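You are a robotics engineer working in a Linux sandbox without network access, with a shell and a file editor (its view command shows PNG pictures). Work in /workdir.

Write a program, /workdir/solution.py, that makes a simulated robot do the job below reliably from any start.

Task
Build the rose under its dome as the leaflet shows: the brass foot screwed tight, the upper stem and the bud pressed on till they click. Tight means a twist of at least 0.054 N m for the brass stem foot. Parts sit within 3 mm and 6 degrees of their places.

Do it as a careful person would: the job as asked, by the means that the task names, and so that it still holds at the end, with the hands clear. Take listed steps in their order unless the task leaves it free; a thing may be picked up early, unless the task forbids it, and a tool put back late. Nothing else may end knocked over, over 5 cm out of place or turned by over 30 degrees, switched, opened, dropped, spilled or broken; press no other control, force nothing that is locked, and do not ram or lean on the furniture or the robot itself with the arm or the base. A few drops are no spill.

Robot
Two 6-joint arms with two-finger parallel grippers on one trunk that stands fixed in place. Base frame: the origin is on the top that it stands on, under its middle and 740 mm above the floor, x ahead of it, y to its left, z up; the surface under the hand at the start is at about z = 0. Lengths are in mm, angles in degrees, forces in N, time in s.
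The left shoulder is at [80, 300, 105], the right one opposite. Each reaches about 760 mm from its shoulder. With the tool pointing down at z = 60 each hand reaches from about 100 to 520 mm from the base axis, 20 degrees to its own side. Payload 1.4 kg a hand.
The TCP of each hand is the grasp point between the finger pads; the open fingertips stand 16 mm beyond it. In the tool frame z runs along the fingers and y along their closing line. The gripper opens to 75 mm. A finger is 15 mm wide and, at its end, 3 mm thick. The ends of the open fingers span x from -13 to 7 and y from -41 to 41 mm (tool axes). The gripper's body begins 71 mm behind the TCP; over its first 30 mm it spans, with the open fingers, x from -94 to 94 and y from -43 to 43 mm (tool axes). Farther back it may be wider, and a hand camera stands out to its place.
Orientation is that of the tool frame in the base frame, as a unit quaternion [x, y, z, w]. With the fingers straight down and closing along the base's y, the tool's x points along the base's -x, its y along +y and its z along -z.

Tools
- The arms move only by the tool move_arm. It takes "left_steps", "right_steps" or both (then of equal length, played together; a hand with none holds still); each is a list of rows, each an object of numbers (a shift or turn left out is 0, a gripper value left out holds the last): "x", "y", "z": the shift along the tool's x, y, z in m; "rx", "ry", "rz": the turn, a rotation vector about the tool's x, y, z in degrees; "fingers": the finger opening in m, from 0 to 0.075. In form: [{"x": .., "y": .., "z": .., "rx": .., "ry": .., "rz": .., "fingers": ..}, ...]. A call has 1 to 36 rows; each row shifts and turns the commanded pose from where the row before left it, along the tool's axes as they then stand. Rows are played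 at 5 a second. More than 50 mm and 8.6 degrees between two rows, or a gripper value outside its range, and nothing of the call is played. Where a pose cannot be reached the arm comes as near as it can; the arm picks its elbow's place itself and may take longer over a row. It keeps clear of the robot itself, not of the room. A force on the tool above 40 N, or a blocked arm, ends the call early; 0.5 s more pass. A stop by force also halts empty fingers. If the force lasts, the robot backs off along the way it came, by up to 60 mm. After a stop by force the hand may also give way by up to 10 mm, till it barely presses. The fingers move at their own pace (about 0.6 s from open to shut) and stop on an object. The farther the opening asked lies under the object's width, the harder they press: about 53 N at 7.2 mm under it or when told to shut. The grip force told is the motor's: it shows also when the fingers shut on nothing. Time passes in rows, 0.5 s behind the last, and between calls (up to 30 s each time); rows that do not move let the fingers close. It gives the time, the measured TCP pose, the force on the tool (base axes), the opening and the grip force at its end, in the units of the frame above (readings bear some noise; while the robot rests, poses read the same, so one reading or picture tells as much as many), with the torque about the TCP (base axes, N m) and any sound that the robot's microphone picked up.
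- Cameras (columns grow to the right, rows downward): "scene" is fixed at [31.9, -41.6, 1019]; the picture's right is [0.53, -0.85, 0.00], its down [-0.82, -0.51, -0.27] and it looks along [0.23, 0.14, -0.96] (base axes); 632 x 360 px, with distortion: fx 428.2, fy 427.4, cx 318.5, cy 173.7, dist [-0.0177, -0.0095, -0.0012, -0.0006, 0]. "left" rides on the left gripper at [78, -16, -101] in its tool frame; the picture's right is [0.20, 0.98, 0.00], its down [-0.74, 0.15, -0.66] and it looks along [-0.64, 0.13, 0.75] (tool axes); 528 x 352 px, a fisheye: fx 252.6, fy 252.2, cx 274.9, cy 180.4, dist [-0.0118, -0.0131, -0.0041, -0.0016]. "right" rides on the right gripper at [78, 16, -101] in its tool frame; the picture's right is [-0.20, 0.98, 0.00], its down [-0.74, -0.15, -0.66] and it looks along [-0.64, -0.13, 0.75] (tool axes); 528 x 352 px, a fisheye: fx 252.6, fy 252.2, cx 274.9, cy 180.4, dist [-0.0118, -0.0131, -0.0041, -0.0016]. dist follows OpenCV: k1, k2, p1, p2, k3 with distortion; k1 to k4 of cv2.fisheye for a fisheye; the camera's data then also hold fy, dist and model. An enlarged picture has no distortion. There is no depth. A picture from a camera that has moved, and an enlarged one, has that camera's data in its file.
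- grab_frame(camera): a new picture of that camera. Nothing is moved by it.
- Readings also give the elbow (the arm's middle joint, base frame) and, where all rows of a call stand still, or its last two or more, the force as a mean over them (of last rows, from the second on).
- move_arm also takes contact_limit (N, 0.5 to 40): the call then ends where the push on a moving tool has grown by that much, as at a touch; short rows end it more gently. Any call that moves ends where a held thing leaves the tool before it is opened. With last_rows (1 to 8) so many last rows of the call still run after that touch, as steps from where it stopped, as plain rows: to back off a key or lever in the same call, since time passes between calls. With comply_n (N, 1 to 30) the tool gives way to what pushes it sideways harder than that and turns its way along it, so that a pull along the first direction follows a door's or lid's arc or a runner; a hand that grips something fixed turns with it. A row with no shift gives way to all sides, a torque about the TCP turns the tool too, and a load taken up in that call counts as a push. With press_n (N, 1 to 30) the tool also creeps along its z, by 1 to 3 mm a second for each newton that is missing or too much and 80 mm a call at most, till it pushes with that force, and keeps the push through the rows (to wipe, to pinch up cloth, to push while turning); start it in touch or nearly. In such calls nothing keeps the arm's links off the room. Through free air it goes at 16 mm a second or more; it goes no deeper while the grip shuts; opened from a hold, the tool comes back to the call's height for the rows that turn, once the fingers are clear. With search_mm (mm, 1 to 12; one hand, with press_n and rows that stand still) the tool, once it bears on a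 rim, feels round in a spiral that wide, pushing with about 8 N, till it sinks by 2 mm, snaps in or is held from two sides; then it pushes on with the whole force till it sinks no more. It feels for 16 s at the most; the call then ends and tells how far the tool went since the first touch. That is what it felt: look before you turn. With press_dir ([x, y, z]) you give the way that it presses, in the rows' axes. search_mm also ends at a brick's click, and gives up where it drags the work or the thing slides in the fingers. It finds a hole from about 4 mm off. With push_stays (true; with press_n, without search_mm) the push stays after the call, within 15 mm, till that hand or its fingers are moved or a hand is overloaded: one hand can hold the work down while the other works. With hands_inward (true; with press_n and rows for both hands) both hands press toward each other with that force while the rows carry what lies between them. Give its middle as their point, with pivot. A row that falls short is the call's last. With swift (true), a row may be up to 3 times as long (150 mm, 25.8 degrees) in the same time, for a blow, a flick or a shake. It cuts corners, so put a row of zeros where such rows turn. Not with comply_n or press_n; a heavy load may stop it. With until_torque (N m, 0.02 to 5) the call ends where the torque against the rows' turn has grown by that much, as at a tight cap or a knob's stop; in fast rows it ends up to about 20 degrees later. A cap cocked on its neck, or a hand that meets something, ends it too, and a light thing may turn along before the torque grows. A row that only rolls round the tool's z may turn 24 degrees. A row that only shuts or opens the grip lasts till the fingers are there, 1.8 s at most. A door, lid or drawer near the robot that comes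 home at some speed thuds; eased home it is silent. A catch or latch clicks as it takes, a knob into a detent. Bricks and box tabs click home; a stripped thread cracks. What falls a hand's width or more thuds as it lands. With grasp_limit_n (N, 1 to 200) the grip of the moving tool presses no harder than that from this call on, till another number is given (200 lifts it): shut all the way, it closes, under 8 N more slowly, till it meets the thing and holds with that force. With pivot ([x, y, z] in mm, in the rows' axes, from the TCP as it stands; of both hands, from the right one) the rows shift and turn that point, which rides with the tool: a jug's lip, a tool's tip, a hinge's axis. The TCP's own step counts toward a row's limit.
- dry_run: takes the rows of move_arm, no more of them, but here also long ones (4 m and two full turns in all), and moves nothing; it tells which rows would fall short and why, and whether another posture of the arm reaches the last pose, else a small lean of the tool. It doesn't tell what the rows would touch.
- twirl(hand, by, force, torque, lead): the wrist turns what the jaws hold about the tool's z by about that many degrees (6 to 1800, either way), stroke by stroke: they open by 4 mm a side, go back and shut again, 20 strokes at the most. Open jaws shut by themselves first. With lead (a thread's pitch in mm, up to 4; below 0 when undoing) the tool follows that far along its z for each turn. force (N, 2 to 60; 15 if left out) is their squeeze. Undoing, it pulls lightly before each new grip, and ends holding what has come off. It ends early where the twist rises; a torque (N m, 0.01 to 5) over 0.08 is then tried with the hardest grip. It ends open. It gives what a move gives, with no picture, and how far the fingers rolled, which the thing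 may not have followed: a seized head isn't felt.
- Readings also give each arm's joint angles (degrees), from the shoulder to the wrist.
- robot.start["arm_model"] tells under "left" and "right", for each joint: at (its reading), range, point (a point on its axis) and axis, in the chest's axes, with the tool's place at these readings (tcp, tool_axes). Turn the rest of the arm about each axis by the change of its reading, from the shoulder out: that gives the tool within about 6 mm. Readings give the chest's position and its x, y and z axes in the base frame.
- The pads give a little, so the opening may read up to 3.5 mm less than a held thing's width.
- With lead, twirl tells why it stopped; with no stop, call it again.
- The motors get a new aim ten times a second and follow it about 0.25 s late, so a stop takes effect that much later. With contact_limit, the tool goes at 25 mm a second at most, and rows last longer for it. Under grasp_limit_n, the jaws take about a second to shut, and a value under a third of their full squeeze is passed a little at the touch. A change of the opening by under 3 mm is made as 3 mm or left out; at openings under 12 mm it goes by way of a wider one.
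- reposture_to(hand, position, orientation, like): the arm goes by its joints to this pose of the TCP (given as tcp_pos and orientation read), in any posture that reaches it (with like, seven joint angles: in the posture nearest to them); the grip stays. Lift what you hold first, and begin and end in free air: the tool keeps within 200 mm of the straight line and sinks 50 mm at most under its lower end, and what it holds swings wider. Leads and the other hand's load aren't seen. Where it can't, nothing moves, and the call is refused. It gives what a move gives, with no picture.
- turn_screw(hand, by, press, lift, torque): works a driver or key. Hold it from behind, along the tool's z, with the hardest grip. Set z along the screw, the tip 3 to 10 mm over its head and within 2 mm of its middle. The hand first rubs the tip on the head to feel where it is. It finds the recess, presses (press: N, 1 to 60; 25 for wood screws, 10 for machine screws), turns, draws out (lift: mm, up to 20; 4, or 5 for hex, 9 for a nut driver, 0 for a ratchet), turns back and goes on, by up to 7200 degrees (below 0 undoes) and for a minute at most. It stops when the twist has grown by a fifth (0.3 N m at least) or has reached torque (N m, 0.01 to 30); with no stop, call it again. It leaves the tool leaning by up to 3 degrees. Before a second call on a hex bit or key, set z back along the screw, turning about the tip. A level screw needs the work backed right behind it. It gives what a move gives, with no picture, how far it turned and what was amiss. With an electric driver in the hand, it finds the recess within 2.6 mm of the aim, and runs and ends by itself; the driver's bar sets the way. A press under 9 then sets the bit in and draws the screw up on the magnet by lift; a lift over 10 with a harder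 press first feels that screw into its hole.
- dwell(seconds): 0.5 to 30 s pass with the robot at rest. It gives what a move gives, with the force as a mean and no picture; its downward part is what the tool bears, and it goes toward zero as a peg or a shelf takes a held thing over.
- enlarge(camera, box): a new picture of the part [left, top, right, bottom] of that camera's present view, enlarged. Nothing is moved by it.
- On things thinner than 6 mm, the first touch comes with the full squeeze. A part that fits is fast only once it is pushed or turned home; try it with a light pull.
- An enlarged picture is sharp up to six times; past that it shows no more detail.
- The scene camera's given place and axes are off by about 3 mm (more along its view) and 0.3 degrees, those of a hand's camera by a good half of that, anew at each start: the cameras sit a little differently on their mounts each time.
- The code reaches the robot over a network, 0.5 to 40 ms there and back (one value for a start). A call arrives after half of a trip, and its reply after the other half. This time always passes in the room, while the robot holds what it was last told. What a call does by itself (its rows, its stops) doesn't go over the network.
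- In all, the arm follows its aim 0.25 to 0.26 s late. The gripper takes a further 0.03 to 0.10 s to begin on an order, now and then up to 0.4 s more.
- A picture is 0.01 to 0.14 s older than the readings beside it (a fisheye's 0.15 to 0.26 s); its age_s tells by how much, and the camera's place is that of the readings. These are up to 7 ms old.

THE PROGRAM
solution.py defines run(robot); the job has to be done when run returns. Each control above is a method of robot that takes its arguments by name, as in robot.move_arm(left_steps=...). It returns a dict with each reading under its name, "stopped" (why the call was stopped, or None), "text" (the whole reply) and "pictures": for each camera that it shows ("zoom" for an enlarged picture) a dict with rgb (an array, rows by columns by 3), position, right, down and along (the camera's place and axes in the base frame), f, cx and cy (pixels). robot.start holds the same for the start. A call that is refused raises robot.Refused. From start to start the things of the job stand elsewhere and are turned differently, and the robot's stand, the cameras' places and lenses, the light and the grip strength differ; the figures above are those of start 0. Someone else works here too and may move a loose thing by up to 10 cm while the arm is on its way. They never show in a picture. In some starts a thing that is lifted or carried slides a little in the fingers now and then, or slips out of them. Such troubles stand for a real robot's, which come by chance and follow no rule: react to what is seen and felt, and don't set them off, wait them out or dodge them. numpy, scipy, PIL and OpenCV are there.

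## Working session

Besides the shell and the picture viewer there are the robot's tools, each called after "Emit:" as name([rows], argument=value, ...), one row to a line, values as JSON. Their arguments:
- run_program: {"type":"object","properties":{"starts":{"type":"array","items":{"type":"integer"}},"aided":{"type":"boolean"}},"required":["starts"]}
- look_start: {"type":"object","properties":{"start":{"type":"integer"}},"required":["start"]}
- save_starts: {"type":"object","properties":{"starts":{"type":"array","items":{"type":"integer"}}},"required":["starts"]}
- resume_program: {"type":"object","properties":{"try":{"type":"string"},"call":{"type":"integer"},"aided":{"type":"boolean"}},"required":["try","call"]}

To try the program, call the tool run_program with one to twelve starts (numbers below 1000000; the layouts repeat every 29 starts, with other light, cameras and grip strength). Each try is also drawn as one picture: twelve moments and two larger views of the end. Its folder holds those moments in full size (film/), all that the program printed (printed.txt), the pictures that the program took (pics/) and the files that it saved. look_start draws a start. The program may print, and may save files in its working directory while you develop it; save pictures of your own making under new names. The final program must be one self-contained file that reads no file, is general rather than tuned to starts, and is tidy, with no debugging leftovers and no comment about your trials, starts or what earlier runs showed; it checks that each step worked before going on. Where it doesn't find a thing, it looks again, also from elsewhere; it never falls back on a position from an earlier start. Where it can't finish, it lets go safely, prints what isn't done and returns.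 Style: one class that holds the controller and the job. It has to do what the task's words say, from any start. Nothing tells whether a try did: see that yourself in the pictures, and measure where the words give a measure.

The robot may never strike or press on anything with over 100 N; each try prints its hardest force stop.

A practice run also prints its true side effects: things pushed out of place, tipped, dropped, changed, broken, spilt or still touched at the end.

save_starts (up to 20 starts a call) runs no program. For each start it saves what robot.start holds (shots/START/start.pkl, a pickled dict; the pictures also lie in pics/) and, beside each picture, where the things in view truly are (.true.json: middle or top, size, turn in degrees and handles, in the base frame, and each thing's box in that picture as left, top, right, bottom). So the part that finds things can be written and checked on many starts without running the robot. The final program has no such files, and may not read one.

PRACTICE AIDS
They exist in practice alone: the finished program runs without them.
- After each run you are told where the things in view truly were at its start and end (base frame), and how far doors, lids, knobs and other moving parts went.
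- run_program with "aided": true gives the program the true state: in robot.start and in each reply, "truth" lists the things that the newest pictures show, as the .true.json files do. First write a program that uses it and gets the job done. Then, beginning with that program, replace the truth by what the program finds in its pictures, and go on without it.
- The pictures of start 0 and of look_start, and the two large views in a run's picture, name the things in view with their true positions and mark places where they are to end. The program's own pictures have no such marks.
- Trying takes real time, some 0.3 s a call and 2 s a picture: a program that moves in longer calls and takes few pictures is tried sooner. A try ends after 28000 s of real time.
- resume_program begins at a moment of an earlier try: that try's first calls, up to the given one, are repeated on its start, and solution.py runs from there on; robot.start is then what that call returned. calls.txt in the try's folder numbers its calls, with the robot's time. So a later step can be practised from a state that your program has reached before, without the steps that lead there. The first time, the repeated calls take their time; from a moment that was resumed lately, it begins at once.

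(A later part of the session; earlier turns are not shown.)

```bash
cd /workdir && cat src/f_find.py src/b_parts.py
```

```text
    # ---- Finding things ----

    def survey(self):
        """Calibrates both arms, and finds the furniture and all things."""
        if self.board is None:
            for hand in HANDS:
                self.lookout(OTHER[hand])
                self.measure_mount(hand)
                for q in (*LOOKOUTS, HOME):
                    self.lookout(hand, q)
                    self.seek_plinth(hand)
            self.find('plinth')
            for hand in HANDS:
                self.study_plinth(hand, (280, 380))
            self.find_furniture()
        self.find('dome')
        self.ceiling = ABOVE_PARTS
        for hand in HANDS:
            self.study_plinth(hand, (160, 230))
        self.seek_parts(self.glances)
        self.ceiling = 0

    def find_furniture(self):
        """Finds the board and the leaflet's lower edge by their outlines."""
        corners = BOARD_HALF * [(1, 1, 0), (1, -1, 0), (-1, -1, 0), (-1, 1, 0), (1, 1, 0)]
        board, strength = best_placing(fused(self.glances, BOARD_TOP, edge_maps), corners, np.arange(-15, 15.1, 0.75))
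        beyond = apply(inverse(board), map_points(0))[..., 0] > BOARD_HALF[0] + 10
        edge, strength2 = best_placing(fused(self.glances, 1, edge_maps), np.array([(0, -210., 0), (0, 210, 0)]),
                                       np.arange(-9, 9.1, 0.75), beyond)
        self.note('furniture', board[:3, 3], strength, edge[:3, 3], strength2)  # dev
        if min(strength, strength2) < 0.2:
            raise RuntimeError('board and leaflet were not found')
        self.board, self.leaflet = board, leaflet_pose(edge)

    def seek_plinth(self, hand):
        """Sights the plinth where a wide picture shows a large circle."""
        maps = edge_maps(*top_view(self.glance(hand), 16))
        votes = np.max([outline_votes(maps, ring(r)) for r in range(52, 77, 4)], 0)
        known = self.things.get('plinth')
        return any(self.sight_plinth(hand, pose(None, [*place, BOARD_TOP]), 35)
                   for place, strength in map_peaks(votes, 2, 60)
                   if strength > 0.28 and (known is None or norm(place - known[:2, 3]) < 150))

    def seek_dome(self, hand):
        """Fits the dome where a wide picture shows brass at the height of its knob."""
        brass = fused([self.glance(hand)], 180, colours)[BRASS - 1]
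        for place, strength in map_peaks(cv2.GaussianBlur(brass, (0, 0), 8 / CELL), 3, 40):
            if strength > 0.08:
                T, spread = pose(None, [*place, self.floor_height([*place, 0])]), covariance(12, 1.5, 0.7)
                if 'bud' in self.built and self.thing_distances(T[:3, 3] + 10 * UP, ['plinth']) < 0:
                    T, spread = self.seat('dome'), covariance(6, 3, 2.5)
                view = self.close_up(hand, 'dome', T, 20)
                fit = locate(view, PARTS['dome'], [T], spread, 20, T)
                self.report('dome %.2f' % strength, 'dome', view, fit, T)  # dev
                if fit.quality > 0.42 and fit.shown > 0.5:
                    self.things['dome'] = fit.pose
                    return True
        return False

    def unexplained(self, views):
        """The place where the pictures show most of the parts' colours apart from the known things, or None."""
        face = [(-LEAFLET_HALF[0], y, z) for y in (-230, 230) for z in (38 - LEAFLET_HALF[2], LEAFLET_HALF[2])]
        brass = {'dome': [np.r_[ring(20, 150), ring(20, 186)], np.r_[ring(55, -2), ring(55, 7)]],
                 'plinth': [np.r_[ring(14, 20), ring(14, 50)]]}
        for view in views:
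            cover(view, apply(self.leaflet, face))
            for name, T in self.things.items():
                for patch in brass.get(name, ()):
                    cover(view, apply(T, patch))
                if name not in brass:
                    mask_part(view, name, T)
        score = cv2.GaussianBlur(fused(views, 16, colours).sum(0), (0, 0), 14 / CELL)
        for place, strength in map_peaks(score, 12, 35):
            if strength > 0.08 and all(norm(place - false) > 25 for false in self.false_places):
                self.note('blob', place, strength)  # dev
                return place
        return None

    def inspect(self, place):
        """Looks at what lies at a place from two sides, or more if in doubt, and notes the loose parts there."""
        point, views, fit = np.r_[place, self.floor_height([*place, 0]) + 12], [], None
        known = {name: self.things[name] for name in self.built}

        def best_fit():
            for view in views:
                read_colours(view, known)
            return identify(views, [name for name in LOOSE if name not in known], point - 12 * UP, self.floor_height)

        hands = sorted(HANDS, key=lambda hand: norm(point - arm_base(hand)))
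        for hand, elevation in product(hands, ((60, 88), (20, 40), (40, 65))):
            self.lookout(OTHER[hand])
            if len(self.viewpoints(hand, point, (160, 300), elevation)) < 20:
                continue
            self.look_at(hand, point, (160, 220), elevation, [self.joints(hand)] * (len(views) > 1))
            views.append(self.take(hand, point, 62))
            fit, lead = best_fit()
            self.note('lead', fit.name, lead, len(views))  # dev
            if len(views) > (3 if fit.name == 'bud' and fit.likeness > 0.5 and lead < 0.12 else 1):
                break
        while fit and fit.likeness > 0.5:
            for view in views: self.report('inspect', fit.name, view, fit, pose(None, point))  # dev
            before, upright = self.things.get(fit.name), self.standing(fit.name, fit.pose)
            self.things[fit.name] = known[fit.name] = fit.pose if upright is None else upright
            anew = before is None or norm(before[:3, 3] - fit.pose[:3, 3]) > 15
            if anew and self.thing_distances(point, [fit.name]) < 12:
                return
            fit = best_fit()[0] if set(LOOSE) - set(known) else None
        self.note('false place', place, fit and fit.name, fit and fit.likeness)  # dev
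        if self.thing_distances(point, LOOSE) > 12:
            self.false_places.append(place)

    def seek_parts(self, views):
        """Inspects each place that the pictures leave unexplained."""
        for _ in range(12):
            place = self.unexplained(views)
            if place is None:
                return
            self.inspect(place)
            for view in views:
                cover(view, np.r_[ring(22, 5), ring(22, 25)] + [*place, 0])

    def seek_on_plinth(self, name):
        """Looks from both sides whether a part has fallen onto the plinth or the rose; tells whether it has."""
        plinth, views = self.things['plinth'], []
        points = apply(plinth, np.transpose(grid(*[np.arange(-70, 71, 5)] * 2, np.arange(15, 150, 5))))
        middle, votes = apply(plinth, [0, 0, 35 + 8 * len(self.built)]), 1
        for hand in HANDS:
            self.lookout(OTHER[hand])
            self.look_at(hand, middle, (210, 260), (25, 50))
            views.append(self.take(hand, middle, 95))
            read_colours(views[-1], self.things)
            strange = np.isin(views[-1].paints, list({GREEN, RED} & set(PARTS[name].paints))).astype(np.float32)
            votes = votes * sample(cv2.GaussianBlur(strange, (0, 0), 3), project(views[-1], points)[None] / 4)[0]
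        self.note('plinth votes', name, votes.max(), points[votes.argmax()])  # dev
        if votes.max() > 0.06:
            fit = identify(views, [name], points[votes.argmax()] - 8 * UP)[0]
            for view in views: self.report('fallen', name, view, fit, plinth)  # dev
            if fit.likeness > 0.5:
                self.things[name] = fit.pose
        return name in self.things

    def seek(self, hand, name):
        """Looks for a thing from where the hand is; tells whether it is known then."""
        if name in LOOSE:
            self.seek_parts([self.take(hand)])
            return name in self.things
        return self.seek_dome(hand) if name == 'dome' else self.seek_plinth(hand)

    def find(self, name):
        """Looks for a thing that isn't known: from where the hands are, from the lookouts, and all over from near."""
        if name in self.things or (name in LOOSE and self.seek_on_plinth(name)):
            return
        if any(self.seek(hand, name) for hand in HANDS):
            return
        ceiling = self.ceiling
        self.ceiling = max(ceiling, ABOVE_PARTS if name in LOOSE else ABOVE_DOME if name == 'dome' else 170)
        try:
            for q, hand in product((HOME, *LOOKOUTS), HANDS):
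                self.lookout(OTHER[hand])
                self.lookout(hand, q)
                if self.seek(hand, name):
                    return
            self.false_places = []
            for y, x in product((0, 150, 300, 450, -150, -300, -450), (180, 320, 460)):
                hand = HANDS[y < 0]
                self.lookout(OTHER[hand])
                with suppress(RuntimeError):
                    self.look_at(hand, np.array([x, y, 20.]), (240, 320), (40, 85))
                if self.seek(hand, name):
                    return
        finally:
            self.ceiling = ceiling
        raise RuntimeError('the %s was not found' % PARTS[name].title)

    def refresh(self):
        """Brings both hands home and looks whether a part has turned up at a new place."""
        for hand in HANDS:
            self.lookout(hand)
        self.seek_parts([self.take(hand) for hand in HANDS])

    def watch(self, eye):
        """A resting hand checks that dome and plinth stand where they were seen."""
        middles = {name: apply(self.things[name], [0, 0, PARTS[name].middle]) for name in ('plinth', 'dome')
                   if name in self.things and name not in self.built}
        middles = {name: middle for name, middle in middles.items() if self.in_sight(eye, middle)}
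        if self.ceiling > ABOVE_PARTS or self.held[eye] or not middles:
            return
        points = np.array(list(middles.values()))
        view = self.take(eye, points.mean(0), norm(points[0] - points[-1]) / 2 + 100)
        load = self.held[OTHER[eye]]
        if load and load.name != 'dome':
            mask_part(view, load.name, self.tool(OTHER[eye]) @ load.pose)
        for name in middles:
            T = self.things[name]
            if name == 'plinth':
                self.mask_built(view, T)
            fit = locate(view, PARTS[name], [T], covariance(4, 2, 0.5), 6, T, 1)
            self.note('watch', eye, name, fit.quality, fit.shown, fit.pose[:3, 3] - T[:3, 3], level=2)  # dev
            if fit.quality < 0.35 and fit.shown > 0.6:
                self.show(view, [(PARTS[name], fit.pose)], 'watch %.2f' % fit.quality)  # dev
                if self.seek(eye, name) and norm(self.things[name][:3, 3] - T[:3, 3]) > 12:
                    raise RuntimeError('the %s has been moved' % PARTS[name].title)


AREA = ((60., 590.), (-520., 600.))
CELL = 2.
BOARD_TOP = 9.
BOARD_HALF = np.array([135., 310., BOARD_TOP])
BOARD_PEGS = np.array([(60, 235), (40, 136), (-60, -226)], float)
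LEAFLET_HALF = np.array([40., 220., 160.])
GREEN, RED, BRASS = 1, 2, 3
ABOVE_DOME = 200.
ABOVE_PARTS = 60.
STANDOFF = 32.
LIFT = 42.
AMPLE = 14.
NIP = 0.11
SPINS = np.arange(0, 360, 10.)


def solid(profile, regular=999, wires=(), vague=0.01, **details):
    """A solid of revolution: (radius, height) from the middle of its foot to its top, and further edges.

    Above the height called regular its outline is too ragged to be fitted; vague is the doubt in its size (%)."""
    profile = np.array(profile, float)
    return SimpleNamespace(profile=profile, radius=profile[:, 0].max(), middle=profile[:, 1].max() / 2,
                           regular=regular, wires=wires, vague=vague, **details)


def painted(profile, paints, **details):
    """A solid with convex patches of colour: paints gives each colour from a height on."""
    shape = solid(profile, **details)
    bands = [(a, b) for a, b in zip(shape.profile, shape.profile[1:]) if b[1] > a[1]]
    patches = [np.r_[ring(*a, 12), ring(*b, 12)] for a, b in bands] + [np.resize(w, (26, 3)) for w in shape.wires]
    shape.patches = np.array(patches)
    shape.paints = [[colour for start, colour in paints if start <= p[:, 2].min()][-1] for p in patches]
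    return shape


def hold(height, depth, width, opening, force, release=None):
    """A way to grip: height on the part, depth along the fingers, width there, opening before, force, and after."""
    return SimpleNamespace(height=height, depth=depth, width=width, opening=opening, force=force,
                           release=release or opening)


SOCKET = [(0, 8), (2.8, 8), (2.8, 1.9), (4.7, 0), (7, 0), (7, 10.5)]
BLADE_EDGE = np.array([(8.2, 4.2, 5.3), (11.6, 7.6, 7.5), (15.5, 10.5, 9.5), (20.3, 12.3, 11.3), (25.2, 12.3, 12.1),
                       (30, 10.9, 12.4), (33.9, 8.4, 12.6), (37.3, 5, 12.2), (40.3, 0, 11)])
BLADE = np.r_[BLADE_EDGE, BLADE_EDGE[-2::-1] * [1, -1, 1]]

# hull: cylinders (radius, bottom, top) round the part. seat: its height on the plinth. entry: how far above its
# seat it meets what it goes on. stop: how far above its seat it is lowered. rests: the tilts at which it may lie.
# grip and tilts: how it is held for mounting. below and above: how it is passed from hand to hand.
PARTS = {
    'plinth': solid([
        (0, 0.5), (61.2, 0.5), (62.65, 2), (62.65, 9.8), (62.15, 11.4), (60.85, 12.9), (58.9, 14), (56.3, 14.7),
        (53.4, 15), (47.75, 15), (47.75, 19.9), (45.15, 23.1), (7.35, 23.1), (7.35, 35), (6.4, 36), (2.8, 36),
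        (2.8, 43.4), (1.8, 45), (0, 45)], title='plinth', hull=[(63, 0, 15), (48, 15, 23), (8, 23, 45)], seat=0),
    'moss': painted(
        [(8.4, 0), (27.5, 0), (29, 4), (27.6, 9), (21.4, 11.8), (8.4, 12), (8.4, 0)], [(0, GREEN)],
        title='moss ring', hull=[(29, 0, 12)], seat=23.1, entry=22, stop=0.8, weight=0.1, rests=(0, 180),
        grip=hold(6, 13, 56, 72, 6), tilts=(0, 6, 12), below=hold(6, 13, 56, 72, 6), above=hold(6, 13, 56, 72, 6)),
    'foot': painted([
        (0, 8), (3.2, 8), (3.2, 2), (4.6, 0), (9.7, 0), (9.7, 15.5), (8.9, 15.5), (6, 19.1), (3.5, 19.1), (3.5, 33.1),
        (6.1, 35.1), (6.1, 36.2), (3.3, 36.2), (3.3, 46.7), (2.2, 46.7), (2.2, 53.2), (1, 56.1), (0, 56.1)],
        [(0, BRASS), (19, GREEN)], title='brass foot', hull=[(10, 0, 19), (6, 19, 37), (3.5, 37, 56)], seat=36,
        entry=9, stop=4.8, weight=0.3, rests=(0, 98), grip=hold(9, 12.3, 18, 32, 25), tilts=(0, 6, 12),
        below=hold(7.5, 12.3, 18, 32, 20), above=hold(42.5, 12, 6, 22, 25)),
    'leaf': painted(
        [(3.7, 0), (7.4, 0), (7.4, 9.4), (6.9, 10.1), (3.7, 10.1), (3.7, 0)], [(0, GREEN)], title='leaf trio',
        wires=[BLADE @ turn(2, a) for a in (0, 120, 240)], hull=[(7.5, 0, 10), (41, 4, 13)], seat=72.2, entry=20,
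        stop=5, weight=0.05, rests=(0, 25, 180), grip=hold(8.5, 13.5, 13.6, 21, 15, 19), tilts=(0, 6, 12),
        below=hold(1.5, 14, 13.6, 21, 15), above=hold(8.5, 13.5, 13.6, 21, 15, 19)),
    'stem': painted(SOCKET + [
        (6.4, 11.1), (3.6, 11.1), (3.6, 15.1), (8.5, 19.1), (8.5, 28.3), (3.4, 28.3), (3.4, 34.8), (2.3, 34.8),
        (2.3, 41.1), (1.3, 43.6), (0, 43.6)], [(0, GREEN)], title='upper stem', hull=[(8.5, 0, 28), (3.5, 28, 44)],
        seat=82.7, entry=9.5, stop=2, weight=0.05, rests=(0, 86, 112), grip=hold(23.5, 12.3, 16, 32, 30),
        tilts=(6, 0, 12, 18, 24), below=hold(4.5, 12.3, 13, 28, 20), above=hold(24.5, 12.3, 16, 32, 20)),
    'cup': painted([
        (3.8, 0), (9, 0), (13, 1.3), (16.8, 3), (19.5, 4.8), (22, 7), (24.6, 9.8), (26.9, 13), (28.8, 16.4),
        (33.5, 27), (26, 27), (22, 17.1), (7, 2.9), (7, 5.8), (3.8, 5.8), (3.8, 0)], [(0, RED)], regular=17, vague=3,
        title='petal cup', hull=[(18, 0, 6), (29, 6, 26)], seat=110.5, entry=16, stop=0.8, weight=0.1,
        rests=(0, 30, 180), grip=hold(25, 6, 58, 75, 6), tilts=(0, 6, 12, 18),
        below=hold(20, 12, 58, 75, 6), above=hold(25, 6, 58, 75, 6)),
    'bud': painted(
        SOCKET + [(12.6, 13), (16, 17), (18.1, 22), (19.25, 28), (18.3, 34.8), (12.8, 41), (0, 41)],
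        [(0, GREEN), (10, RED)], regular=30, vague=1.5, title='bud', hull=[(7, 0, 11), (19, 11, 41)], seat=117.5, entry=9,
        stop=2, weight=0.15, rests=(0, 70, 180), grip=hold(29.5, 12, 36.5, 50, 30), tilts=(18, 12, 24, 30, 36),
        below=hold(4.5, 12.3, 13, 28, 25), above=hold(29.5, 12, 36.5, 50, 20)),
    'dome': solid([
        (49.5, 0), (51.8, 0), (51.8, 4.8), (51.4, 4.8), (51.4, 114), (49.7, 124.4), (44.6, 133.9), (36.4, 142.1),
        (25.7, 148.4), (15.9, 151.8), (10.9, 152.9), (5.9, 157), (5.9, 162), (12, 166), (12, 176), (6.5, 180.4),
        (0, 181)], title='dome', hull=[(53, 0, 134), (38, 134, 154), (12, 154, 181)], seat=15, entry=156, stop=1.2,
        weight=1., grip=hold(171, 6, 22.5, 44, 200), tilts=(45, 37, 53, 61, 69), below=None),
}
LOOSE = ('moss', 'foot', 'leaf', 'stem', 'cup', 'bud')
ORDER = (*LOOSE, 'dome')
CLICKING = ('stem', 'bud')
# How far above or below its seat, and how tilted, a part may be seen once it has been let go there.
SEATED = {'moss': (4, 7), 'foot': (7, 7), 'leaf': (4.5, 7), 'cup': (2.8, 7), 'dome': (3, 1.6)}

# The dome's knob and the band round its rim; the glass has faint, double edges.
DOME_KNOB = solid([(0, 152.9), *PARTS['dome'].profile[10:]])
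DOME_BRASS = solid(DOME_KNOB.profile, wires=[ring(51.9, -0.2), ring(51.9, 4.6)])

# The outer and the back edge of a finger that is wide open.
FINGER_EDGES = ([(6.07, 53.18, -31.45), (5.9, 45.13, -11.86), (5.56, 40.7, 14), (5.68, 40, 15.85), (5.69, 38.7, 15.85)],
                [(-19.72, 37.68, -0.34), (-44.52, 39.36, -27.66)])
FINGERS = SimpleNamespace(profile=None, middle=0, vague=0.01,
                          wires=[np.array(edge) * [1, side, 1] for edge in FINGER_EDGES for side in (1, -1)])


def leaflet_pose(edge):
    """The pose of a box behind the leaflet's face, from the pose of its lower edge."""
    return edge @ pose(turn(1, 26.8)) @ pose(None, [LEAFLET_HALF[0], 0, LEAFLET_HALF[2] - 15])


def grasp_pose(grip, tilt, spin):
    """The tool in a part's frame; a positive tilt lowers the camera beside the part."""
    R = turn(2, spin) @ turn(1, -np.asarray(tilt, float)) @ DOWNWARD
    return pose(R, grip.height * UP - R @ [1, 0, grip.depth])


def hull_points(name, gap=30.):
    """Points on a part's hull."""
    return np.concatenate([ring(radius, h, 8)[1:] for radius, bottom, top in PARTS[name].hull
                           for h in np.linspace(bottom, top, 2 + int((top - bottom) / gap))])


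def assembly(names):
    """The plinth with these parts on it, as one solid."""
    pieces = [PARTS[name].profile + [0, PARTS[name].seat] for name in ['plinth', *names]]
    a, b = np.concatenate([p[:-1] for p in pieces]), np.concatenate([p[1:] for p in pieces])
    levels = np.unique(a[:, 1].round(3))
    heights = (levels[:, None] + [-1e-3, 1e-3]).ravel()
    t = (heights[:, None] - a[:, 1]) / (b[:, 1] - a[:, 1] + 1e-9)
    radii = np.where((t >= 0) & (t <= 1), a[:, 0] + t * (b[:, 0] - a[:, 0]), 0).max(1)
    outer = np.c_[radii, np.repeat(levels, 2)].astype(np.float32)
    return solid(cv2.approxPolyDP(outer, 0.08, False)[:, 0])


def rest_poses(name, place):
    """Poses in which a part may lie with its middle over a place on the floor."""
    shape, poses = PARTS[name], []
    for tilt in shape.rests:
        yaw, spin = grid(np.arange(0, 360, 20 + 40 * bool(shape.wires)) if tilt % 180 else [0],
                         np.arange(0, 120, 20) if shape.wires else [0])
        R = turn(2, yaw) @ turn(1, tilt) @ turn(2, spin)
        lowest = (R[0] @ shape.patches.reshape(-1, 3).T)[2].min()
        poses += list(pose(R, place - R[..., 2] * shape.middle * [1, 1, 0] - lowest * UP))
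    return poses
```

```bash
cd /workdir && cat src/e_look.py
```

```text
    # ---- Pictures ----

    def picture_mount(self, hand, picture):
        """The camera's pose in the tool, as the picture gives it."""
        R = Rotation.from_matrix(np.c_[picture['right'], picture['down'], picture['along']]).as_matrix()
        return inverse(forward(hand, self.read[hand])) @ pose(R, picture['position'])

    @staticmethod
    def picture_view(picture, camera):
        """A picture with its camera's data, and a mask of what is free to be used."""
        image = cv2.GaussianBlur(np.sqrt(np.asarray(picture['rgb'], np.float32)), (0, 0), 0.8)
        view = SimpleNamespace(image=image, free=np.zeros(image.shape[:2], np.float32), edges=None, paints=None,
                               pose=camera, f=picture['f'], centre=np.array([picture['cx'], picture['cy']]), dist=None)
        view.free[3:-3, 3:-3] = 1
        if picture.get('model') == 'fisheye':
            view.dist, (v, u) = np.array(picture['dist']), np.indices(view.free.shape)
            view.free[(v > 265) | (np.hypot(u - view.centre[0], v - view.centre[1]) > view.f)] = 0
        return view

    def camera(self, hand, links, errors):
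        """The true pose of a hand's camera."""
        tool = self.base_pose(hand, errors) @ forward(hand, links + self.deviation(hand, links, errors))
        return tool @ self.mount[hand] @ pose(rotation(errors[9:12]), errors[6:9])

    def come_to_rest(self, hand):
        for _ in range(4):
            before = self.read[hand]
            if self.resting[hand]:
                return
            self.call('dwell', seconds=0.5)
            self.resting[hand] = abs(self.read[hand] - before).max() < 0.15

    def aimed_lens(self, hand):
        self.lens[hand].pose = self.camera(hand, self.links(hand), self.errors[hand])
        return self.lens[hand]

    def in_sight(self, hand, point):
        lens = self.aimed_lens(hand)
        return visible(lens, project(lens, point[None]))[0]

    def take(self, hand, point=None, radius=None, masked=True):
        """A picture by the hand's camera: the whole of it, or enlarged round a point."""
        self.come_to_rest(hand)
        lens, links = self.aimed_lens(hand), self.links(hand)
        distance = np.inf if point is None else norm(point - lens.pose[:3, 3])
        if point is None:
            picture = self.call('grab_frame', camera=hand)['pictures'][hand]
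        else:
            half = max(36, lens.f * np.arctan(radius / distance))
            low, high = np.maximum(lens.centre - lens.f, 0), np.minimum(lens.centre + lens.f, lens.free.shape[::-1])
            middle = np.clip(project(lens, point), low + 30, high - 30)
            box = np.r_[np.maximum(middle - half, low), np.minimum(middle + half, high)]
            picture = self.call('enlarge', camera=hand, box=[int(v) for v in box])['pictures']['zoom']
        view = self.picture_view(picture, lens.pose)
        view.hand, view.links = hand, links
        if masked:
            mask_fingers(view, self.tool(hand), self.opening(hand))
            self.mask_arm(view, OTHER[hand], distance)
        return view

    def mask_arm(self, view, hand, within):
        """Masks what of an arm is within that distance of the camera."""
        mask_fingers(view, self.tool(hand), self.opening(hand), within)
        centres, radii, _ = self.spheres(hand, self.joints(hand), self.opening(hand), None)
        for centre, radius in zip(centres, radii):
            if radius and norm(centre - view.pose[:3, 3]) < within:
                cover(view, centre + ring(radius, 0, 12) @ swing(UP, centre - view.pose[:3, 3]).T)

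    def glance(self, hand):
        """Takes a wide picture and keeps it for the search."""
        self.glances.append(self.take(hand))
        return self.glances[-1]

    def close_up(self, hand, name, T, reach):
        shape = PARTS[name]
        view = self.take(hand, apply(T, [0, 0, shape.middle]), np.hypot(shape.radius, shape.middle) + reach)
        read_colours(view, {other: U for other, U in self.things.items() if other != name})
        return view

    def viewpoints(self, hand, point, distance, elevation, count=2000):
        """Joint angles of free poses from which the camera sees the point beyond the fingertips."""
        u = self.random.uniform(size=(7, count))
        R = (turn(2, heading_of(point - arm_base(hand)) + 50 * u[0] - 25) @ turn(1, 10 - 75 * u[1])
             @ turn(0, 60 * u[2] - 30) @ DOWNWARD @ turn(2, 200 * u[3] - 100))
        ray = unit(np.c_[0.5 * u[4] - 0.25, -0.22 - 0.25 * u[5], np.ones(count)]) @ self.mount[hand][:3, :3].T
        seen = self.mount[hand][:3, 3] + ray * (distance[0] + (distance[1] - distance[0]) * u[6])[:, None]
        poses = pose(R, point - (R @ seen[..., None])[..., 0])
        steep = 90 - angle_between((R @ ray[..., None])[..., 0], -UP)
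        q, gap = self.room(hand, poses[(steep > elevation[0]) & (steep < elevation[1])], margin=5)
        return q[gap > 15]

    def look_at(self, hand, point, distance, elevation=(25, 80), unlike=()):
        """Moves to a near viewpoint with a clear view, or to one whose joint angles differ most from those given."""
        for stretch in (1, 1.3, 1.7, 2.2):
            q = self.viewpoints(hand, point, np.array(distance) * stretch, elevation)
            if len(q) > 5:
                cost = norm((q - self.joints(hand)) * LEVERS)
                if len(unlike):
                    cost = 0.02 * cost - norm((q[:, None] - np.array(unlike)) * [2, 1.5, 1.5, 1, 1, 0.6]).min(1)
                eyes = (self.tool(hand, q) @ self.mount[hand])[:, None, :3, 3]
                sight = point + (eyes - point) * np.linspace(0.25, 1, 10)[:, None]
                others = [name for name, T in self.things.items() if norm(T[:2, 3] - point[:2]) > 10]
                cost += 40 * np.maximum(20 - self.thing_distances(sight, others).min(1), 0)
                return self.travel(hand, q[np.argsort(cost - 8 * self.whim(cost))[:4]])
        raise RuntimeError('no viewpoint for the %s hand' % hand)

    def lookout(self, hand, q=HOME):
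        """Goes to one of the high postures from which the camera overlooks the table."""
        if abs(self.read[hand] - q).max() > 3:
            self.travel(hand, [q + self.deviation(hand, q, self.errors[hand])])

    # ---- Calibration ----

    def measure_mount(self, hand):
        """Finds the camera's place on the hand from the outline of the open fingers."""
        self.grip(hand, 75)
        for q in (HOME, *LOOKOUTS):
            self.lookout(hand, q)
            view = self.take(hand, apply(self.tool(hand), [0, 0, 4]), 52, masked=False)
            fit = locate(view, FINGERS, [self.tool(hand)], covariance(2.5, 2.5, 0.15, 0.15), 6)
            self.show(view, [(FINGERS, fit.pose)], 'fingers %.2f' % fit.quality)  # dev
            if fit.quality > 0.6:
                self.mount[hand] = inverse(fit.pose) @ view.pose
                break
        self.grip(hand, 30)

    def sight_plinth(self, hand, guess, reach):
        """Fits the plinth in an enlarged picture; tells whether it is there. The survey calibrates with each fit."""
        view = self.take(hand, apply(guess, [0, 0, 20]), 72 + reach)
        self.mask_built(view, guess)
        eye, ray, guesses = view.pose[:3, 3], guess[:3, 3] - view.pose[:3, 3], []
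        for slip in (0, -2.5, 2.5, -5, 5, -7.5, 7.5) if reach > 15 and self.ceiling else (0,):
            R = rotation(slip * unit(np.cross(ray, UP)))
            guesses.append(pose(R.T, eye + ray * ray[2] / min((R @ ray)[2], ray[2] / 2)))
        fit = locate(view, PARTS['plinth'], guesses, covariance(15, 15, 4 if len(guesses) > 1 else 1), reach, keep=4)
        self.show(view, [(PARTS['plinth'], fit.pose)], 'plinth %.2f' % fit.quality)  # dev
        if fit.quality < 0.43 or fit.shown < 0.5:
            return False
        self.set_plinth(fit.pose)
        if self.ceiling:
            spot, misfit = self.sightings[-1].spot if self.sightings else 0, self.misfit
            self.sightings.append(SimpleNamespace(hand=hand, links=view.links, spot=spot,
                                                  seen=inverse(view.pose) @ fit.pose))
            self.calibrate()
            if self.misfit > misfit + 15 and len(self.sightings) > 1:
                self.sightings[-1].spot += 1
                self.calibrate()
        return True

    def calibrate(self):
        """Finds joint offsets, camera mounts and bending such that all sightings show a level plinth on its spots."""
        spots, groups = self.sightings[-1].spot + 1, []
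        for hand in HANDS:
            own = [(s.links, s.seen, s.spot) for s in self.sightings if s.hand == hand]
            if own:
                groups.append((hand, *map(np.array, zip(*own))))

        def misses(x):
            errors = dict(zip(HANDS, USUAL_ERRORS + x[:40].reshape(2, 20) * ERROR_SPREAD))
            places = np.c_[x[40:].reshape(-1, 2), np.full(spots, BOARD_TOP + 20)]
            out = [x[:40]]
            for hand, links, seen, spot in groups:
                T = self.camera(hand, links, errors[hand]) @ seen
                noise = 0.2 + norm(seen[:, :3, 3])[:, None] / 700
                out.append(((T[:, :3, 3] + 20 * T[:, :3, 2] - places[spot]) / noise).ravel())
                out.append((np.degrees(T[:, :2, 2]) / 0.2).ravel())
            return np.concatenate(out)

        start = least_squares(misses, np.r_[np.zeros(40), np.tile(self.things['plinth'][:2, 3], spots)], max_nfev=4)
        found = least_squares(misses, start.x, loss='soft_l1', f_scale=2, ftol=1e-4)
        self.note('calibration', len(self.sightings), 'spots', spots, 'cost', found.cost, 'max', abs(found.fun[40:]).max(), found.x[3:6] * 2.5, found.x[23:26] * 2.5, found.x[-2:], level=2)  # dev
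        self.errors, self.misfit = dict(zip(HANDS, USUAL_ERRORS + found.x[:40].reshape(2, 20) * ERROR_SPREAD)), found.cost
        self.base = {hand: self.base_pose(hand, self.errors[hand]) for hand in HANDS}
        self.set_plinth(pose(None, [*found.x[-2:], BOARD_TOP]))
        for view in self.glances:
            view.pose = self.camera(view.hand, view.links, self.errors[view.hand])

    def study_plinth(self, hand, distance):
        """Looks at the plinth from two postures that differ most from those before."""
        self.lookout(OTHER[hand])
        sighted = 0
        for _ in range(5):
            known = [s.links for s in self.sightings if s.hand == hand]
            self.look_at(hand, apply(self.things['plinth'], [0, 0, 20]), distance, unlike=known)
            reach = 25 if len(known) < 4 else 10
            sighted += self.sight_plinth(hand, self.things['plinth'], reach) or self.seek_plinth(hand)
            if sighted > 1 and len(known) > 2:
                return

    # ---- Measuring ----

    def set_plinth(self, T):
        for name in ['plinth', *self.built]:
            self.things[name] = T @ pose(None, [0, 0, PARTS[name].seat])

    def mask_built(self, view, T):
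        for name in self.built:
            if name != 'dome':
                mask_part(view, name, T @ pose(None, [0, 0, PARTS[name].seat]))

    def lose(self, name):
        """Gives up the belief in a thing's place."""
        self.things.pop(name, None)
        raise RuntimeError('the %s is not where it was' % PARTS[name].title)

    def standing(self, name, T):
        """The pose upright on the floor, if a part seems to stand there; else None."""
        middle = apply(T, [0, 0, PARTS[name].middle])
        floor = self.floor_height(middle + ring(3.5, 0, 8)).max()
        if any(self.held.values()) or self.thing_distances(middle * [1, 1, 0] + 15 * UP, {'plinth'} - {name}) < 0:
            return None
        if tilt_of(T) < {'leaf': 3, 'moss': 6}.get(name, 11) and abs(T[2, 3] - floor) < 13:
            return pose(swing(T[:3, 2], UP) @ T[:3, :3], [*middle[:2], floor])
        return None

    def measure(self, hand, name, reach, spread):
        """Fits a part once more from where the hand is."""
        T = self.things[name]
        view, prior = self.close_up(hand, name, T, reach + 5), self.standing(name, T)
        if prior is not None:
            spread = covariance(reach, 1.2, 0.6, 4)
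        fit = fit_part(view, name, T, T if prior is None else prior, spread, reach)
        self.report('measure', name, view, fit, T)  # dev
        if fit is None:
            self.lose(name)
        self.things[name] = fit.pose

    def measure_load(self, hand, eye, slack=1.):
        """Fits the part in a hand, in a picture by this or the other hand; gives the picture."""
        load = self.held[hand]
        middle, gripped = PARTS[load.name].middle * UP, load.grip.height * UP
        self.come_to_rest(hand)
        for slack in (slack, 3):
            tool = self.tool(hand)
            view = self.close_up(eye, load.name, tool @ load.pose, 10 + 4 * slack)
            sizes = [2.5, 1, 2.5, 1.5, 5, 1.5] if eye == hand else [6, 6, 6, 4, 7, 4]
            A = np.kron(np.eye(2), tool[:3, :3]) * sizes * slack
            A[:3, 3:] = np.radians(np.cross(A[3:, 3:].T, apply(tool @ load.taken, middle) - apply(tool @ load.taken, gripped))).T
            fit = fit_part(view, load.name, tool @ load.pose, tool @ load.taken, A @ A.T, 2 + 2.4 * sizes[0] * slack)
            self.report('load', load.name, view, fit, tool @ load.pose)  # dev
            if fit:
                load.pose = inverse(tool) @ fit.pose
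                slid = inverse(load.taken) @ load.pose
                if norm(apply(slid, gripped) - gripped) > 4 or norm(rotvec(slid[:3, :3])) > 8:
                    load.taken = load.pose
                return view
        load.worn += 1
        self.grip(hand, 0, load.grip.force)
        raise RuntimeError('the %s is not seen in the hand' % PARTS[load.name].title)

    def measure_plinth(self, hand, close=(), reach=6):
        """Fits the plinth with what is built on it, past the part in the hand."""
        shape, T, load = assembly(self.built), self.things['plinth'], self.held[hand]
        views = [self.take(hand, apply(T, [0, 0, 25]), 72 + reach), *close]
        for view in views if load else ():
            mask_part(view, load.name, self.tool(hand) @ load.pose)
            view.edges = None
        level, spread = pose(None, T[:3, 3]), covariance(reach, 3, 0.4)
        fit = locate(views[0], shape, [level], spread, reach)
        self.note('base', fit.quality, fit.shown, fit.pose[:3, 3] - T[:3, 3])  # dev
        if fit.quality < 0.3:
            self.show(views[0], [(shape, fit.pose)], 'nobase %.2f' % fit.quality)  # dev
            self.lose('plinth')
        fit = refine(views, shape, fit.pose, shifted(level, fit.pose[:3, 3] - T[:3, 3]), spread, (4, 2.5, 1.5, 1))
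        for view in views: self.show(view, [(shape, fit.pose)], 'base %.2f' % fit.quality)  # dev
        self.set_plinth(fit.pose)
```

```bash
cd /workdir && cat src/d_motion.py
```

```text
class RoseBuilder:
    """Controller and job. A step that goes wrong raises RuntimeError and is tried again."""

    def __init__(self, robot):
        self.robot = robot
        self.readings = {key: value for key, value in robot.start.items() if key != 'pictures'}
        self.read = {hand: self.joint_readings(hand) for hand in HANDS}
        self.aim = {hand: None for hand in HANDS}
        self.commanded = {hand: None for hand in HANDS}
        self.drag = {hand: np.c_[FRICTION, 0.15 * np.eye(6)[1], -0.07 * np.eye(6)[1], np.zeros(6)] for hand in HANDS}
        self.doubt = {hand: np.tile(np.diag([0.25, 0.04, 0.04, 0.1]) ** 2, (6, 1, 1)) for hand in HANDS}
        self.biased = {hand: np.zeros(6) for hand in HANDS}
        self.first = dict(self.read)
        self.errors = {hand: USUAL_ERRORS for hand in HANDS}
        self.base = {hand: self.base_pose(hand, USUAL_ERRORS) for hand in HANDS}
        self.mount = {hand: self.picture_mount(hand, robot.start['pictures'][hand]) for hand in HANDS}
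        self.lens = {hand: self.picture_view(robot.start['pictures'][hand], np.eye(4)) for hand in HANDS}
        self.resting = {hand: True for hand in HANDS}
        self.held = {hand: None for hand in HANDS}
        self.things = {}
        self.built = []
        self.parked = set()
        self.sightings = []
        self.glances = []
        self.false_places = []
        self.misfit = 0
        self.clicks = 0
        self.repeats = 0
        self.tight = False
        self.board = self.leaflet = None
        self.ceiling = ABOVE_DOME
        self.random = np.random.default_rng(0)

    # ---- Readings ----

    def call(self, tool, **arguments):
        try:
            reply = getattr(self.robot, tool)(**arguments)
        except self.robot.Refused as refusal:
            raise RuntimeError('%s was refused: %s' % (tool, refusal))
        self.clicks += len(re.findall('heard.*(snap|click)', reply['text']))
        self.readings.update({key: value for key, value in reply.items() if key != 'pictures'})
        if 'left_tcp_pos' in reply:
            self.read = {hand: self.joint_readings(hand) for hand in HANDS}
        return reply

    def joint_readings(self, hand):
        """Joint angles that agree best with the rounded angles and the rounded tool pose."""
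        q = np.delete(np.array(self.readings[hand + '_joint angles'], float), 2)
        T, J = forward(hand, q), jacobian(hand, q)
        R = Rotation.from_quat(self.readings[hand + '_orientation']).as_matrix()
        miss = np.r_[self.readings[hand + '_tcp_pos'] - T[:3, 3], rotvec(R @ T[:3, :3].T)]
        weight = np.array([0.4, 0.4, 0.4, 0.6, 0.6, 0.6])
        return q + np.linalg.lstsq(np.r_[J * weight[:, None], np.eye(6)], np.r_[miss * weight, np.zeros(6)], None)[0]

    def opening(self, hand):
        return self.readings[hand + '_grip_width']

    def links(self, hand):
        """Joint angles behind the gears' backlash."""
        lag = 0 if self.aim[hand] is None else self.aim[hand] - self.read[hand]
        return self.read[hand] - BACKLASH * np.clip(2 * lag / FRICTION, -1, 1)

    @staticmethod
    def deviation(hand, q, errors):
        """How far the true joint angles lie from the read ones: offsets, and bending under the arm's weight."""
        bend = weight_torques(hand, q) * errors[12:15]
        return errors[:6] + bend @ np.eye(6)[1:4]

    def base_pose(self, hand, errors):
        """Where the arm truly stands, counted from where the fingertips were read at the start."""
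        q, lean = self.first[hand], pose(rotation([*errors[18:], 0]))
        tips = (lean @ forward(hand, q + self.deviation(hand, q, errors)))[:3, 3]
        return shifted(lean, forward(hand, q)[:3, 3] + errors[15:18] - tips)

    def joints(self, hand):
        q = self.links(hand)
        return q + self.deviation(hand, q, self.errors[hand])

    def as_read(self, hand, q):
        errors = self.errors[hand]
        return q - self.deviation(hand, q - errors[:6], errors)

    def tool(self, hand, q=None):
        """The true pose of the tool, now or at true joint angles."""
        return self.base[hand] @ forward(hand, self.joints(hand) if q is None else q)

    def solve(self, hand, poses):
        return solve_joints(hand, inverse(self.base[hand]) @ poses)

    # ---- Obstacles ----

    def floor_height(self, points):
        if self.board is None:
            return np.full(np.shape(points)[:-1], BOARD_TOP)
        return np.where(box_distance(np.asarray(points) * [1, 1, 0], self.board, BOARD_HALF) <= 0, BOARD_TOP, 0.)

    def thing_distances(self, points, names):
        gaps = [cylinder_distance(points, self.things[name], *cylinder)
                for name in names if name in self.things for cylinder in PARTS[name].hull]
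        return np.min(gaps + [np.full(points.shape[:-1], 999.)], 0)

    def distances(self, points, ignore=()):
        """How far the points are from the room, the things, and the layer where things may lie unseen."""
        x, y, z = np.moveaxis(points, -1, 0)
        gaps = [z, np.hypot(x, y) - np.where(z < 110, 52, 35), y + 570, 660 - y, np.where(z < 70, 595, 640) - x,
                self.thing_distances(points, set(self.things) - set(ignore))]
        gaps += [np.maximum(np.hypot(*np.moveaxis(points - arm_base(hand), -1, 0)[:2]) - 75, z - 12) for hand in HANDS]
        if self.board is not None:
            gaps += [box_distance(points, self.board, BOARD_HALF), box_distance(points, self.leaflet, LEAFLET_HALF)]
        if self.ceiling:
            gaps.append(box_distance(points, pose(None, [450, 0, 0]), [300, 600, self.ceiling]))
        return np.min(gaps, 0)

    def spheres(self, hand, q, opening, load):
        """Spheres round the arm and round its load, and how many of them belong to the hand."""
        centres, radii, in_hand = arm_spheres(hand, q, opening)
        centres = apply(self.base[hand], centres)
        if load:
            skin = apply(load.pose, hull_points(load.name))
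            centres = np.concatenate([apply(self.tool(hand, q), skin), centres], -2)
            radii, in_hand = np.r_[np.zeros(len(skin)), radii], in_hand + len(skin)
        return centres, radii, in_hand

    def clearance(self, hand, q, opening=None, ignore=(), planned=False):
        """The least gap round the arm for each row of joint angles.

        For a planned pose the hands count as empty, the other as at home, and the fingertips, being guided
        by sight, need less room."""
        other, opening = OTHER[hand], self.opening(hand) if opening is None else opening
        centres, radii, in_hand = self.spheres(hand, q, opening, not planned and self.held[hand])
        away = norm(centres[:, :-3] - self.tool(hand, q)[:, None, :3, 3])
        gaps = self.distances(centres[:, :-3], ignore) - radii[:-3] - np.clip(away / 25 - 4, 0, 8)
        if planned:
            gaps *= np.where(gaps > 0, np.interp(away, [25, 60, 140], [10, 3, 1.5]), 4)
        own = np.minimum(cylinder_distance(centres[:, :in_hand], pose(None, arm_base(hand)), 60, -105, 45),
                         norm(centres[:, :in_hand, None] - centres[:, None, -5:-1]).min(-1) - 50) - radii[:in_hand]
        theirs, their_radii, _ = self.spheres(other, HOME if planned else self.joints(other), self.opening(other),
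                                              not planned and self.held[other])
        a, b = [(r > 0) | (np.arange(len(r)) % 5 == 0) for r in (radii, their_radii)]
        apart = sphere_gap(centres[:, a], radii[a], theirs[b], their_radii[b]) - 25
        return np.min([gaps.min(1), own.min(1), apart], 0)

    def joint_margin(self, hand, q):
        """Degrees left to the nearest joint limit or singular posture, for true joint angles."""
        read = q - self.errors[hand][:6]
        heading = turn(2, SIDE[hand] * read[..., 0])[..., 0]
        outreach = ((chain(hand, read)[1][3] - arm_base(hand)) * heading).sum(-1)
        margin = np.minimum(np.minimum(read - LOWER, UPPER - read).min(-1), (outreach - 65) / 4)
        return np.nan_to_num(margin, nan=-99)

    def room(self, hand, poses, margin=3.5, **options):
        """Joint angles and clearance for tool poses; the clearance is -99 out of reach."""
        q = self.solve(hand, poses)
        gap = np.full(len(q), -99.)
        within = np.flatnonzero(self.joint_margin(hand, q) > margin)
        for start in range(0, len(within), 400):
            some = within[start:start + 400]
            gap[some] = self.clearance(hand, q[some], **options)
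        return q, gap

    def waypoints(self, hand, ends, scatter, count=60):
        """Joint angles round and above the two straight ways between two postures: of the joints and of the tool."""
        fractions, raised = self.random.uniform(-0.3, 1.3, count).clip(0, 1), self.random.uniform(size=(count, 1))
        by_joints = ends[0] + fractions[:, None] * (ends[1] - ends[0])
        by_joints += raised * (HOME - by_joints) * [0, 1, 1, 1, 0.5, 0] + self.random.normal(0, scatter, (count, 6))
        poses = between(*self.tool(hand, ends), fractions)
        poses[:, :3, 3] += 130 * raised ** 2 * UP + self.random.normal(0, 2 * scatter, (count, 3))
        by_tool = self.solve(hand, poses)
        return np.r_[by_joints, by_tool[np.isfinite(by_tool).all(1)]]

    def route(self, hand, goal):
        """Corners of a short, free way in joint space, or None. The wider it seeks, the less room it asks for."""
        ends = np.array([self.joints(hand), goal])
        end_gaps, slack = self.clearance(hand, ends), min(3, self.joint_margin(hand, ends).min() - 2)

        def free(q, margin):
            needed = (end_gaps - 1 + 0.15 * norm((q[:, None] - ends) * LEVERS)).min(1)
            return (self.clearance(hand, q) > np.minimum(needed, margin)) & (self.joint_margin(hand, q) > slack)

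        def passable(a, b, margin):
            q = subdivide(np.array([a, b]), 1.5)
            return all(free(some, margin).all() for some in (q[4::9], q[::3], q) if len(some))

        def shortened(way, margin):
            if len(way) < 3:
                return way
            far = next((k for k in range(len(way) - 1, 1, -1) if passable(way[0], way[k], margin)), 1)
            return [way[0], *shortened(way[far:], margin)]

        if passable(*ends, 16):
            return ends
        trees = [[[ends[0]]], [[ends[1]]]]
        for scatter, margin in ((1, 16), (6, 16), (12, 11), (20, 7), (30, 7)):
            nodes = self.waypoints(hand, ends, scatter)
            nodes = nodes[free(nodes, margin)]
            for node in nodes[np.argsort(norm((nodes[:, None] - ends) * LEVERS).sum(1))]:
                links = []
                for tree in trees:
                    near = sorted(tree, key=lambda way: norm((way[-1] - node) * LEVERS))[:2]
                    way = next((way for way in near if passable(way[-1], node, margin)), None)
                    if way:
                        tree.append([*way, node])
                        links.append(way)
                if len(links) == 2:
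                    way = shortened([*links[0], node, *links[1][::-1]], margin)
                    return np.array(shortened(way[::-1], margin)[::-1])
        return None

    # ---- Motion ----

    def anchor(self, hand):
        """Rows are relative; this makes the commanded pose a known one: the one that is read."""
        q = np.clip(self.read[hand], LOWER + 0.5, UPPER - 0.5)
        T = forward(hand, q)
        position, orientation = T[:3, 3].round(1), Rotation.from_matrix(T[:3, :3]).as_quat().round(3)
        with suppress(RuntimeError):
            self.call('reposture_to', hand=hand, position=position.tolist(), orientation=orientation.tolist(),
                      like=np.insert(q, 2, 0).tolist())
        self.commanded[hand] = pose(Rotation.from_quat(orientation).as_matrix(), position)
        self.aim[hand], self.biased[hand], self.resting[hand] = q, np.zeros(6), False

    def row_to(self, hand, T):
        """The next row. The robot rounds its rows, so each makes up for the rounding of those before."""
        step = inverse(self.commanded[hand]) @ T
        shift, turning = step[:3, 3].round(1), rotvec(step[:3, :3]).round(2)
        self.commanded[hand] = self.commanded[hand] @ pose(rotation(turning), shift)
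        return dict(zip(('x', 'y', 'z', 'rx', 'ry', 'rz'), np.r_[shift / 1000, turning].tolist()))

    def play(self, hand, aims, opening=None, **options):
        """Sends commanded joint angles, a row for each."""
        rows = []
        for last, aim in zip([self.aim[hand], *aims], aims):
            count = 1 + int(max(norm((aim - last) * LEVERS) / 45, abs(aim - last)[3:].max() / 8))
            while True:
                T = forward(hand, np.linspace(last, aim, count + 1))
                D = inverse(T[:-1]) @ T[1:]
                if norm(D[:, :3, 3]).max() < 48 and norm(rotvec(D[:, :3, :3])).max() < 8.4:
                    break
                count += 1
            rows += [self.row_to(hand, goal) for goal in T[1:]]
        if opening is not None:
            rows[0]['fingers'] = float(np.clip(opening, 0, 75)) / 1000
        self.aim[hand], self.resting[hand] = np.array(aims[-1]), False
        for start in range(0, len(rows), 36):
            reply = self.call('move_arm', **{hand + '_steps': rows[start:start + 36]}, **options)
            if reply['stopped'] or 'out of reach' in reply['text']:
                self.note('STOP', hand, reply['stopped'] or re.findall('out of reach.*', reply['text']), self.read[hand], 'aim', self.aim[hand])  # dev
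                self.anchor(hand)
                self.check_load(hand)
                raise RuntimeError('the %s arm was stopped: %s' % (hand, reply['stopped'] or 'out of reach'))
        self.check_load(hand)

    def check_load(self, hand):
        load = self.held[hand]
        if load and self.opening(hand) < load.grip.width - 4.5:
            self.held[hand] = None
            self.things.pop(load.name, None)
            raise RuntimeError('the %s has slipped out of the fingers' % PARTS[load.name].title)

    def bias(self, hand, q, push=0.):
        """The lead that carries the load's weight and makes it push down."""
        if not self.held[hand]:
            return yielding(hand, q, -push * UP, np.array([0., 0., 16.]))
        load = self.held[hand]
        shape = PARTS[load.name]
        return (yielding(hand, q, shape.weight * UP, apply(load.pose, [0, 0, shape.middle]))
                + yielding(hand, q, -push * UP, load.pose[:3, 3]))

    def lead(self, hand, path, push=0.):
        """Commands for a path of true joint angles, each ahead by what friction holds back.

        The lead is built up gently before and eased afterwards, so that no joint is shaken loose or creeps on.
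        Also gives the last direction of each joint, and the last bias."""
        last = self.links(hand)
        lag, directions, aims = self.aim[hand] - last - self.biased[hand], np.zeros(6), []
        for true in path:
            q, bias = self.as_read(hand, true), self.bias(hand, true, push)
            moving = abs(q - last) > 0.04
            directions = np.where(moving, np.sign(q - last), directions)
            terms = lag_terms(hand, q, directions) * self.drag[hand]
            needed = np.where(moving, terms.sum(1), lag)
            if not aims:
                aims += [self.aim[hand] + k * (needed - lag + bias - self.biased[hand]) for k in (0.4, 0.8)]
            lag, last = needed, np.where(moving, q, last)
            aims.append(last + lag + bias)
        aims += [aims[-1] - k * terms[:, :2].sum(1) for k in (0, 0, 0, 0.2, 0.4)]
        return list(np.clip(aims, LOWER + 0.5, UPPER - 0.5)), directions, bias

    def follow(self, hand, path, opening=None, learn=True, push=0., **options):
        """Moves through true joint angles, a row for each; in free air it learns how far the joints stay behind."""
        aims, directions, self.biased[hand] = self.lead(hand, path, push)
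        self.play(hand, aims, opening, **options)
        self.resting[hand] = True
        if learn:
            terms = lag_terms(hand, self.links(hand), directions) * abs(directions)[:, None]
            lag = aims[-3] - self.links(hand) - self.biased[hand]
            surprise = np.clip(lag - (terms * self.drag[hand]).sum(1), -0.6, 0.6)
            P = self.doubt[hand] + np.diag([0.02, 0.002, 0.002, 0.01]) ** 2
            spread = np.einsum('jab,jb->ja', P, terms)
            gain = spread / ((spread * terms).sum(1) + (0.2 if len(path) < 6 else 0.35) ** 2)[:, None]
            self.drag[hand] = self.drag[hand] + gain * surprise[:, None]
            self.doubt[hand] = P - gain[:, :, None] * spread[:, None]

    def travel(self, hand, goals):
        """Goes round all obstacles to the first of these joint angles to which there is a free way.

        Near dome and plinth it goes in short legs, and the other hand checks on them before each."""
        corners = next((way for way in (self.route(hand, q) for q in goals) if way is not None), None)
        if corners is None:
            raise RuntimeError('no free way for the %s arm' % hand)
        for a, b in zip(corners, corners[1:]):
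            legs = np.linspace(a, b, 2 + int(self.passes_near(hand, a, b) * norm((b - a) * LEVERS) / 120))
            for start, end in zip(legs, legs[1:]):
                if self.passes_near(hand, start, end):
                    self.watch(OTHER[hand])
                way = end - start
                count = 3 + int(max(norm(way * LEVERS) / (16 if self.held[hand] else 24), abs(way).max() / 4.4))
                self.follow(hand, start + way * eased(count)[:, None])

    def passes_near(self, hand, a, b):
        """Whether dome or plinth, if someone has shifted them, could stand in the way between two postures."""
        centres, radii, _ = self.spheres(hand, subdivide(np.array([a, b]), 4), self.opening(hand), self.held[hand])
        names = ['plinth', 'dome', *self.built]
        top = max([apply(self.things[n], [0, 0, 2 * PARTS[n].middle])[2] for n in names if n in self.things] + [0])
        low = centres[..., 2] - radii < top + 8
        return bool((low & (self.thing_distances(centres, names) - radii < 105)).any())

    def go_to(self, hand, T):
        self.travel(hand, [self.solve(hand, T)])

    def line(self, hand, goal, stride):
        """True joint angles that take the tool straight to a pose."""
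        T = self.tool(hand)
        length = max(norm(goal[:3, 3] - T[:3, 3]), 2 * norm(rotvec(goal[:3, :3] @ T[:3, :3].T)))
        count = 1 + int(length / stride)
        path = self.solve(hand, between(T, goal, np.arange(1, count + 1) / count))
        if self.joint_margin(hand, path).min() < -1:
            raise RuntimeError('out of reach for the %s arm' % hand)
        return path

    def slide(self, hand, goal, stride=8, **options):
        self.follow(hand, self.line(hand, goal, stride), **options)

    def trim(self, hand, goal, point, weights):
        """The weighted miss of a point of the tool, and the joint angles that mend it best.

        A joint either rests or slips a fair step, and each that slips brings its own scatter."""
        subsets = (np.arange(1, 64)[:, None] >> np.arange(6)) & 1
        q, T = self.joints(hand), self.tool(hand)
        miss = np.r_[apply(goal, point) - apply(T, point), rotvec(goal[:3, :3] @ T[:3, :3].T)] * weights
        J = jacobian(hand, q)
        J[:3] += np.radians(np.cross(J[3:].T, T[:3, :3] @ point)).T
        J *= np.array(weights)[:, None]
        steps = np.linalg.pinv(J * subsets[:, None]) @ miss * subsets
        steps = np.sign(steps) * np.maximum(abs(steps), 0.12) * subsets
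        cost = norm(steps @ J.T - miss) ** 2 + 0.06 * subsets @ (SCATTER * norm(J.T)) ** 2
        cost += 99 * (self.joint_margin(hand, q + steps) < 1)
        return norm(miss), q + steps[cost.argmin()]

    def settle(self, hand, goal, point=(0, 0, 16), weights=(2, 2, 0.7, 0.7, 0.7, 0.15), tries=8, learn=True):
        """Trims the pose till the weighted miss is under one."""
        for _ in range(tries):
            miss, q = self.trim(hand, goal, point, weights)
            self.note('    settle', hand, miss, q - self.joints(hand), level=2)  # dev
            if miss < 1:
                return True
            self.follow(hand, np.linspace(self.joints(hand), q, 3)[1:], learn=learn)
        return False

    def relax(self, hand):
        """Takes the strain out of the joints, so that the hand stays put when it lets go."""
        self.biased[hand] = self.bias(hand, self.joints(hand))
        lag = np.clip(self.aim[hand] - self.links(hand) - self.biased[hand], -0.4 * FRICTION, 0.4 * FRICTION)
        self.play(hand, list(np.linspace(self.aim[hand], self.links(hand) + self.biased[hand] + lag, 5)[1:]))

    def grip(self, hand, opening, force=200):
        """Moves the fingers only; gives their opening."""
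        self.play(hand, [self.aim[hand]] * 3, opening, grasp_limit_n=force)
        return self.opening(hand)
```

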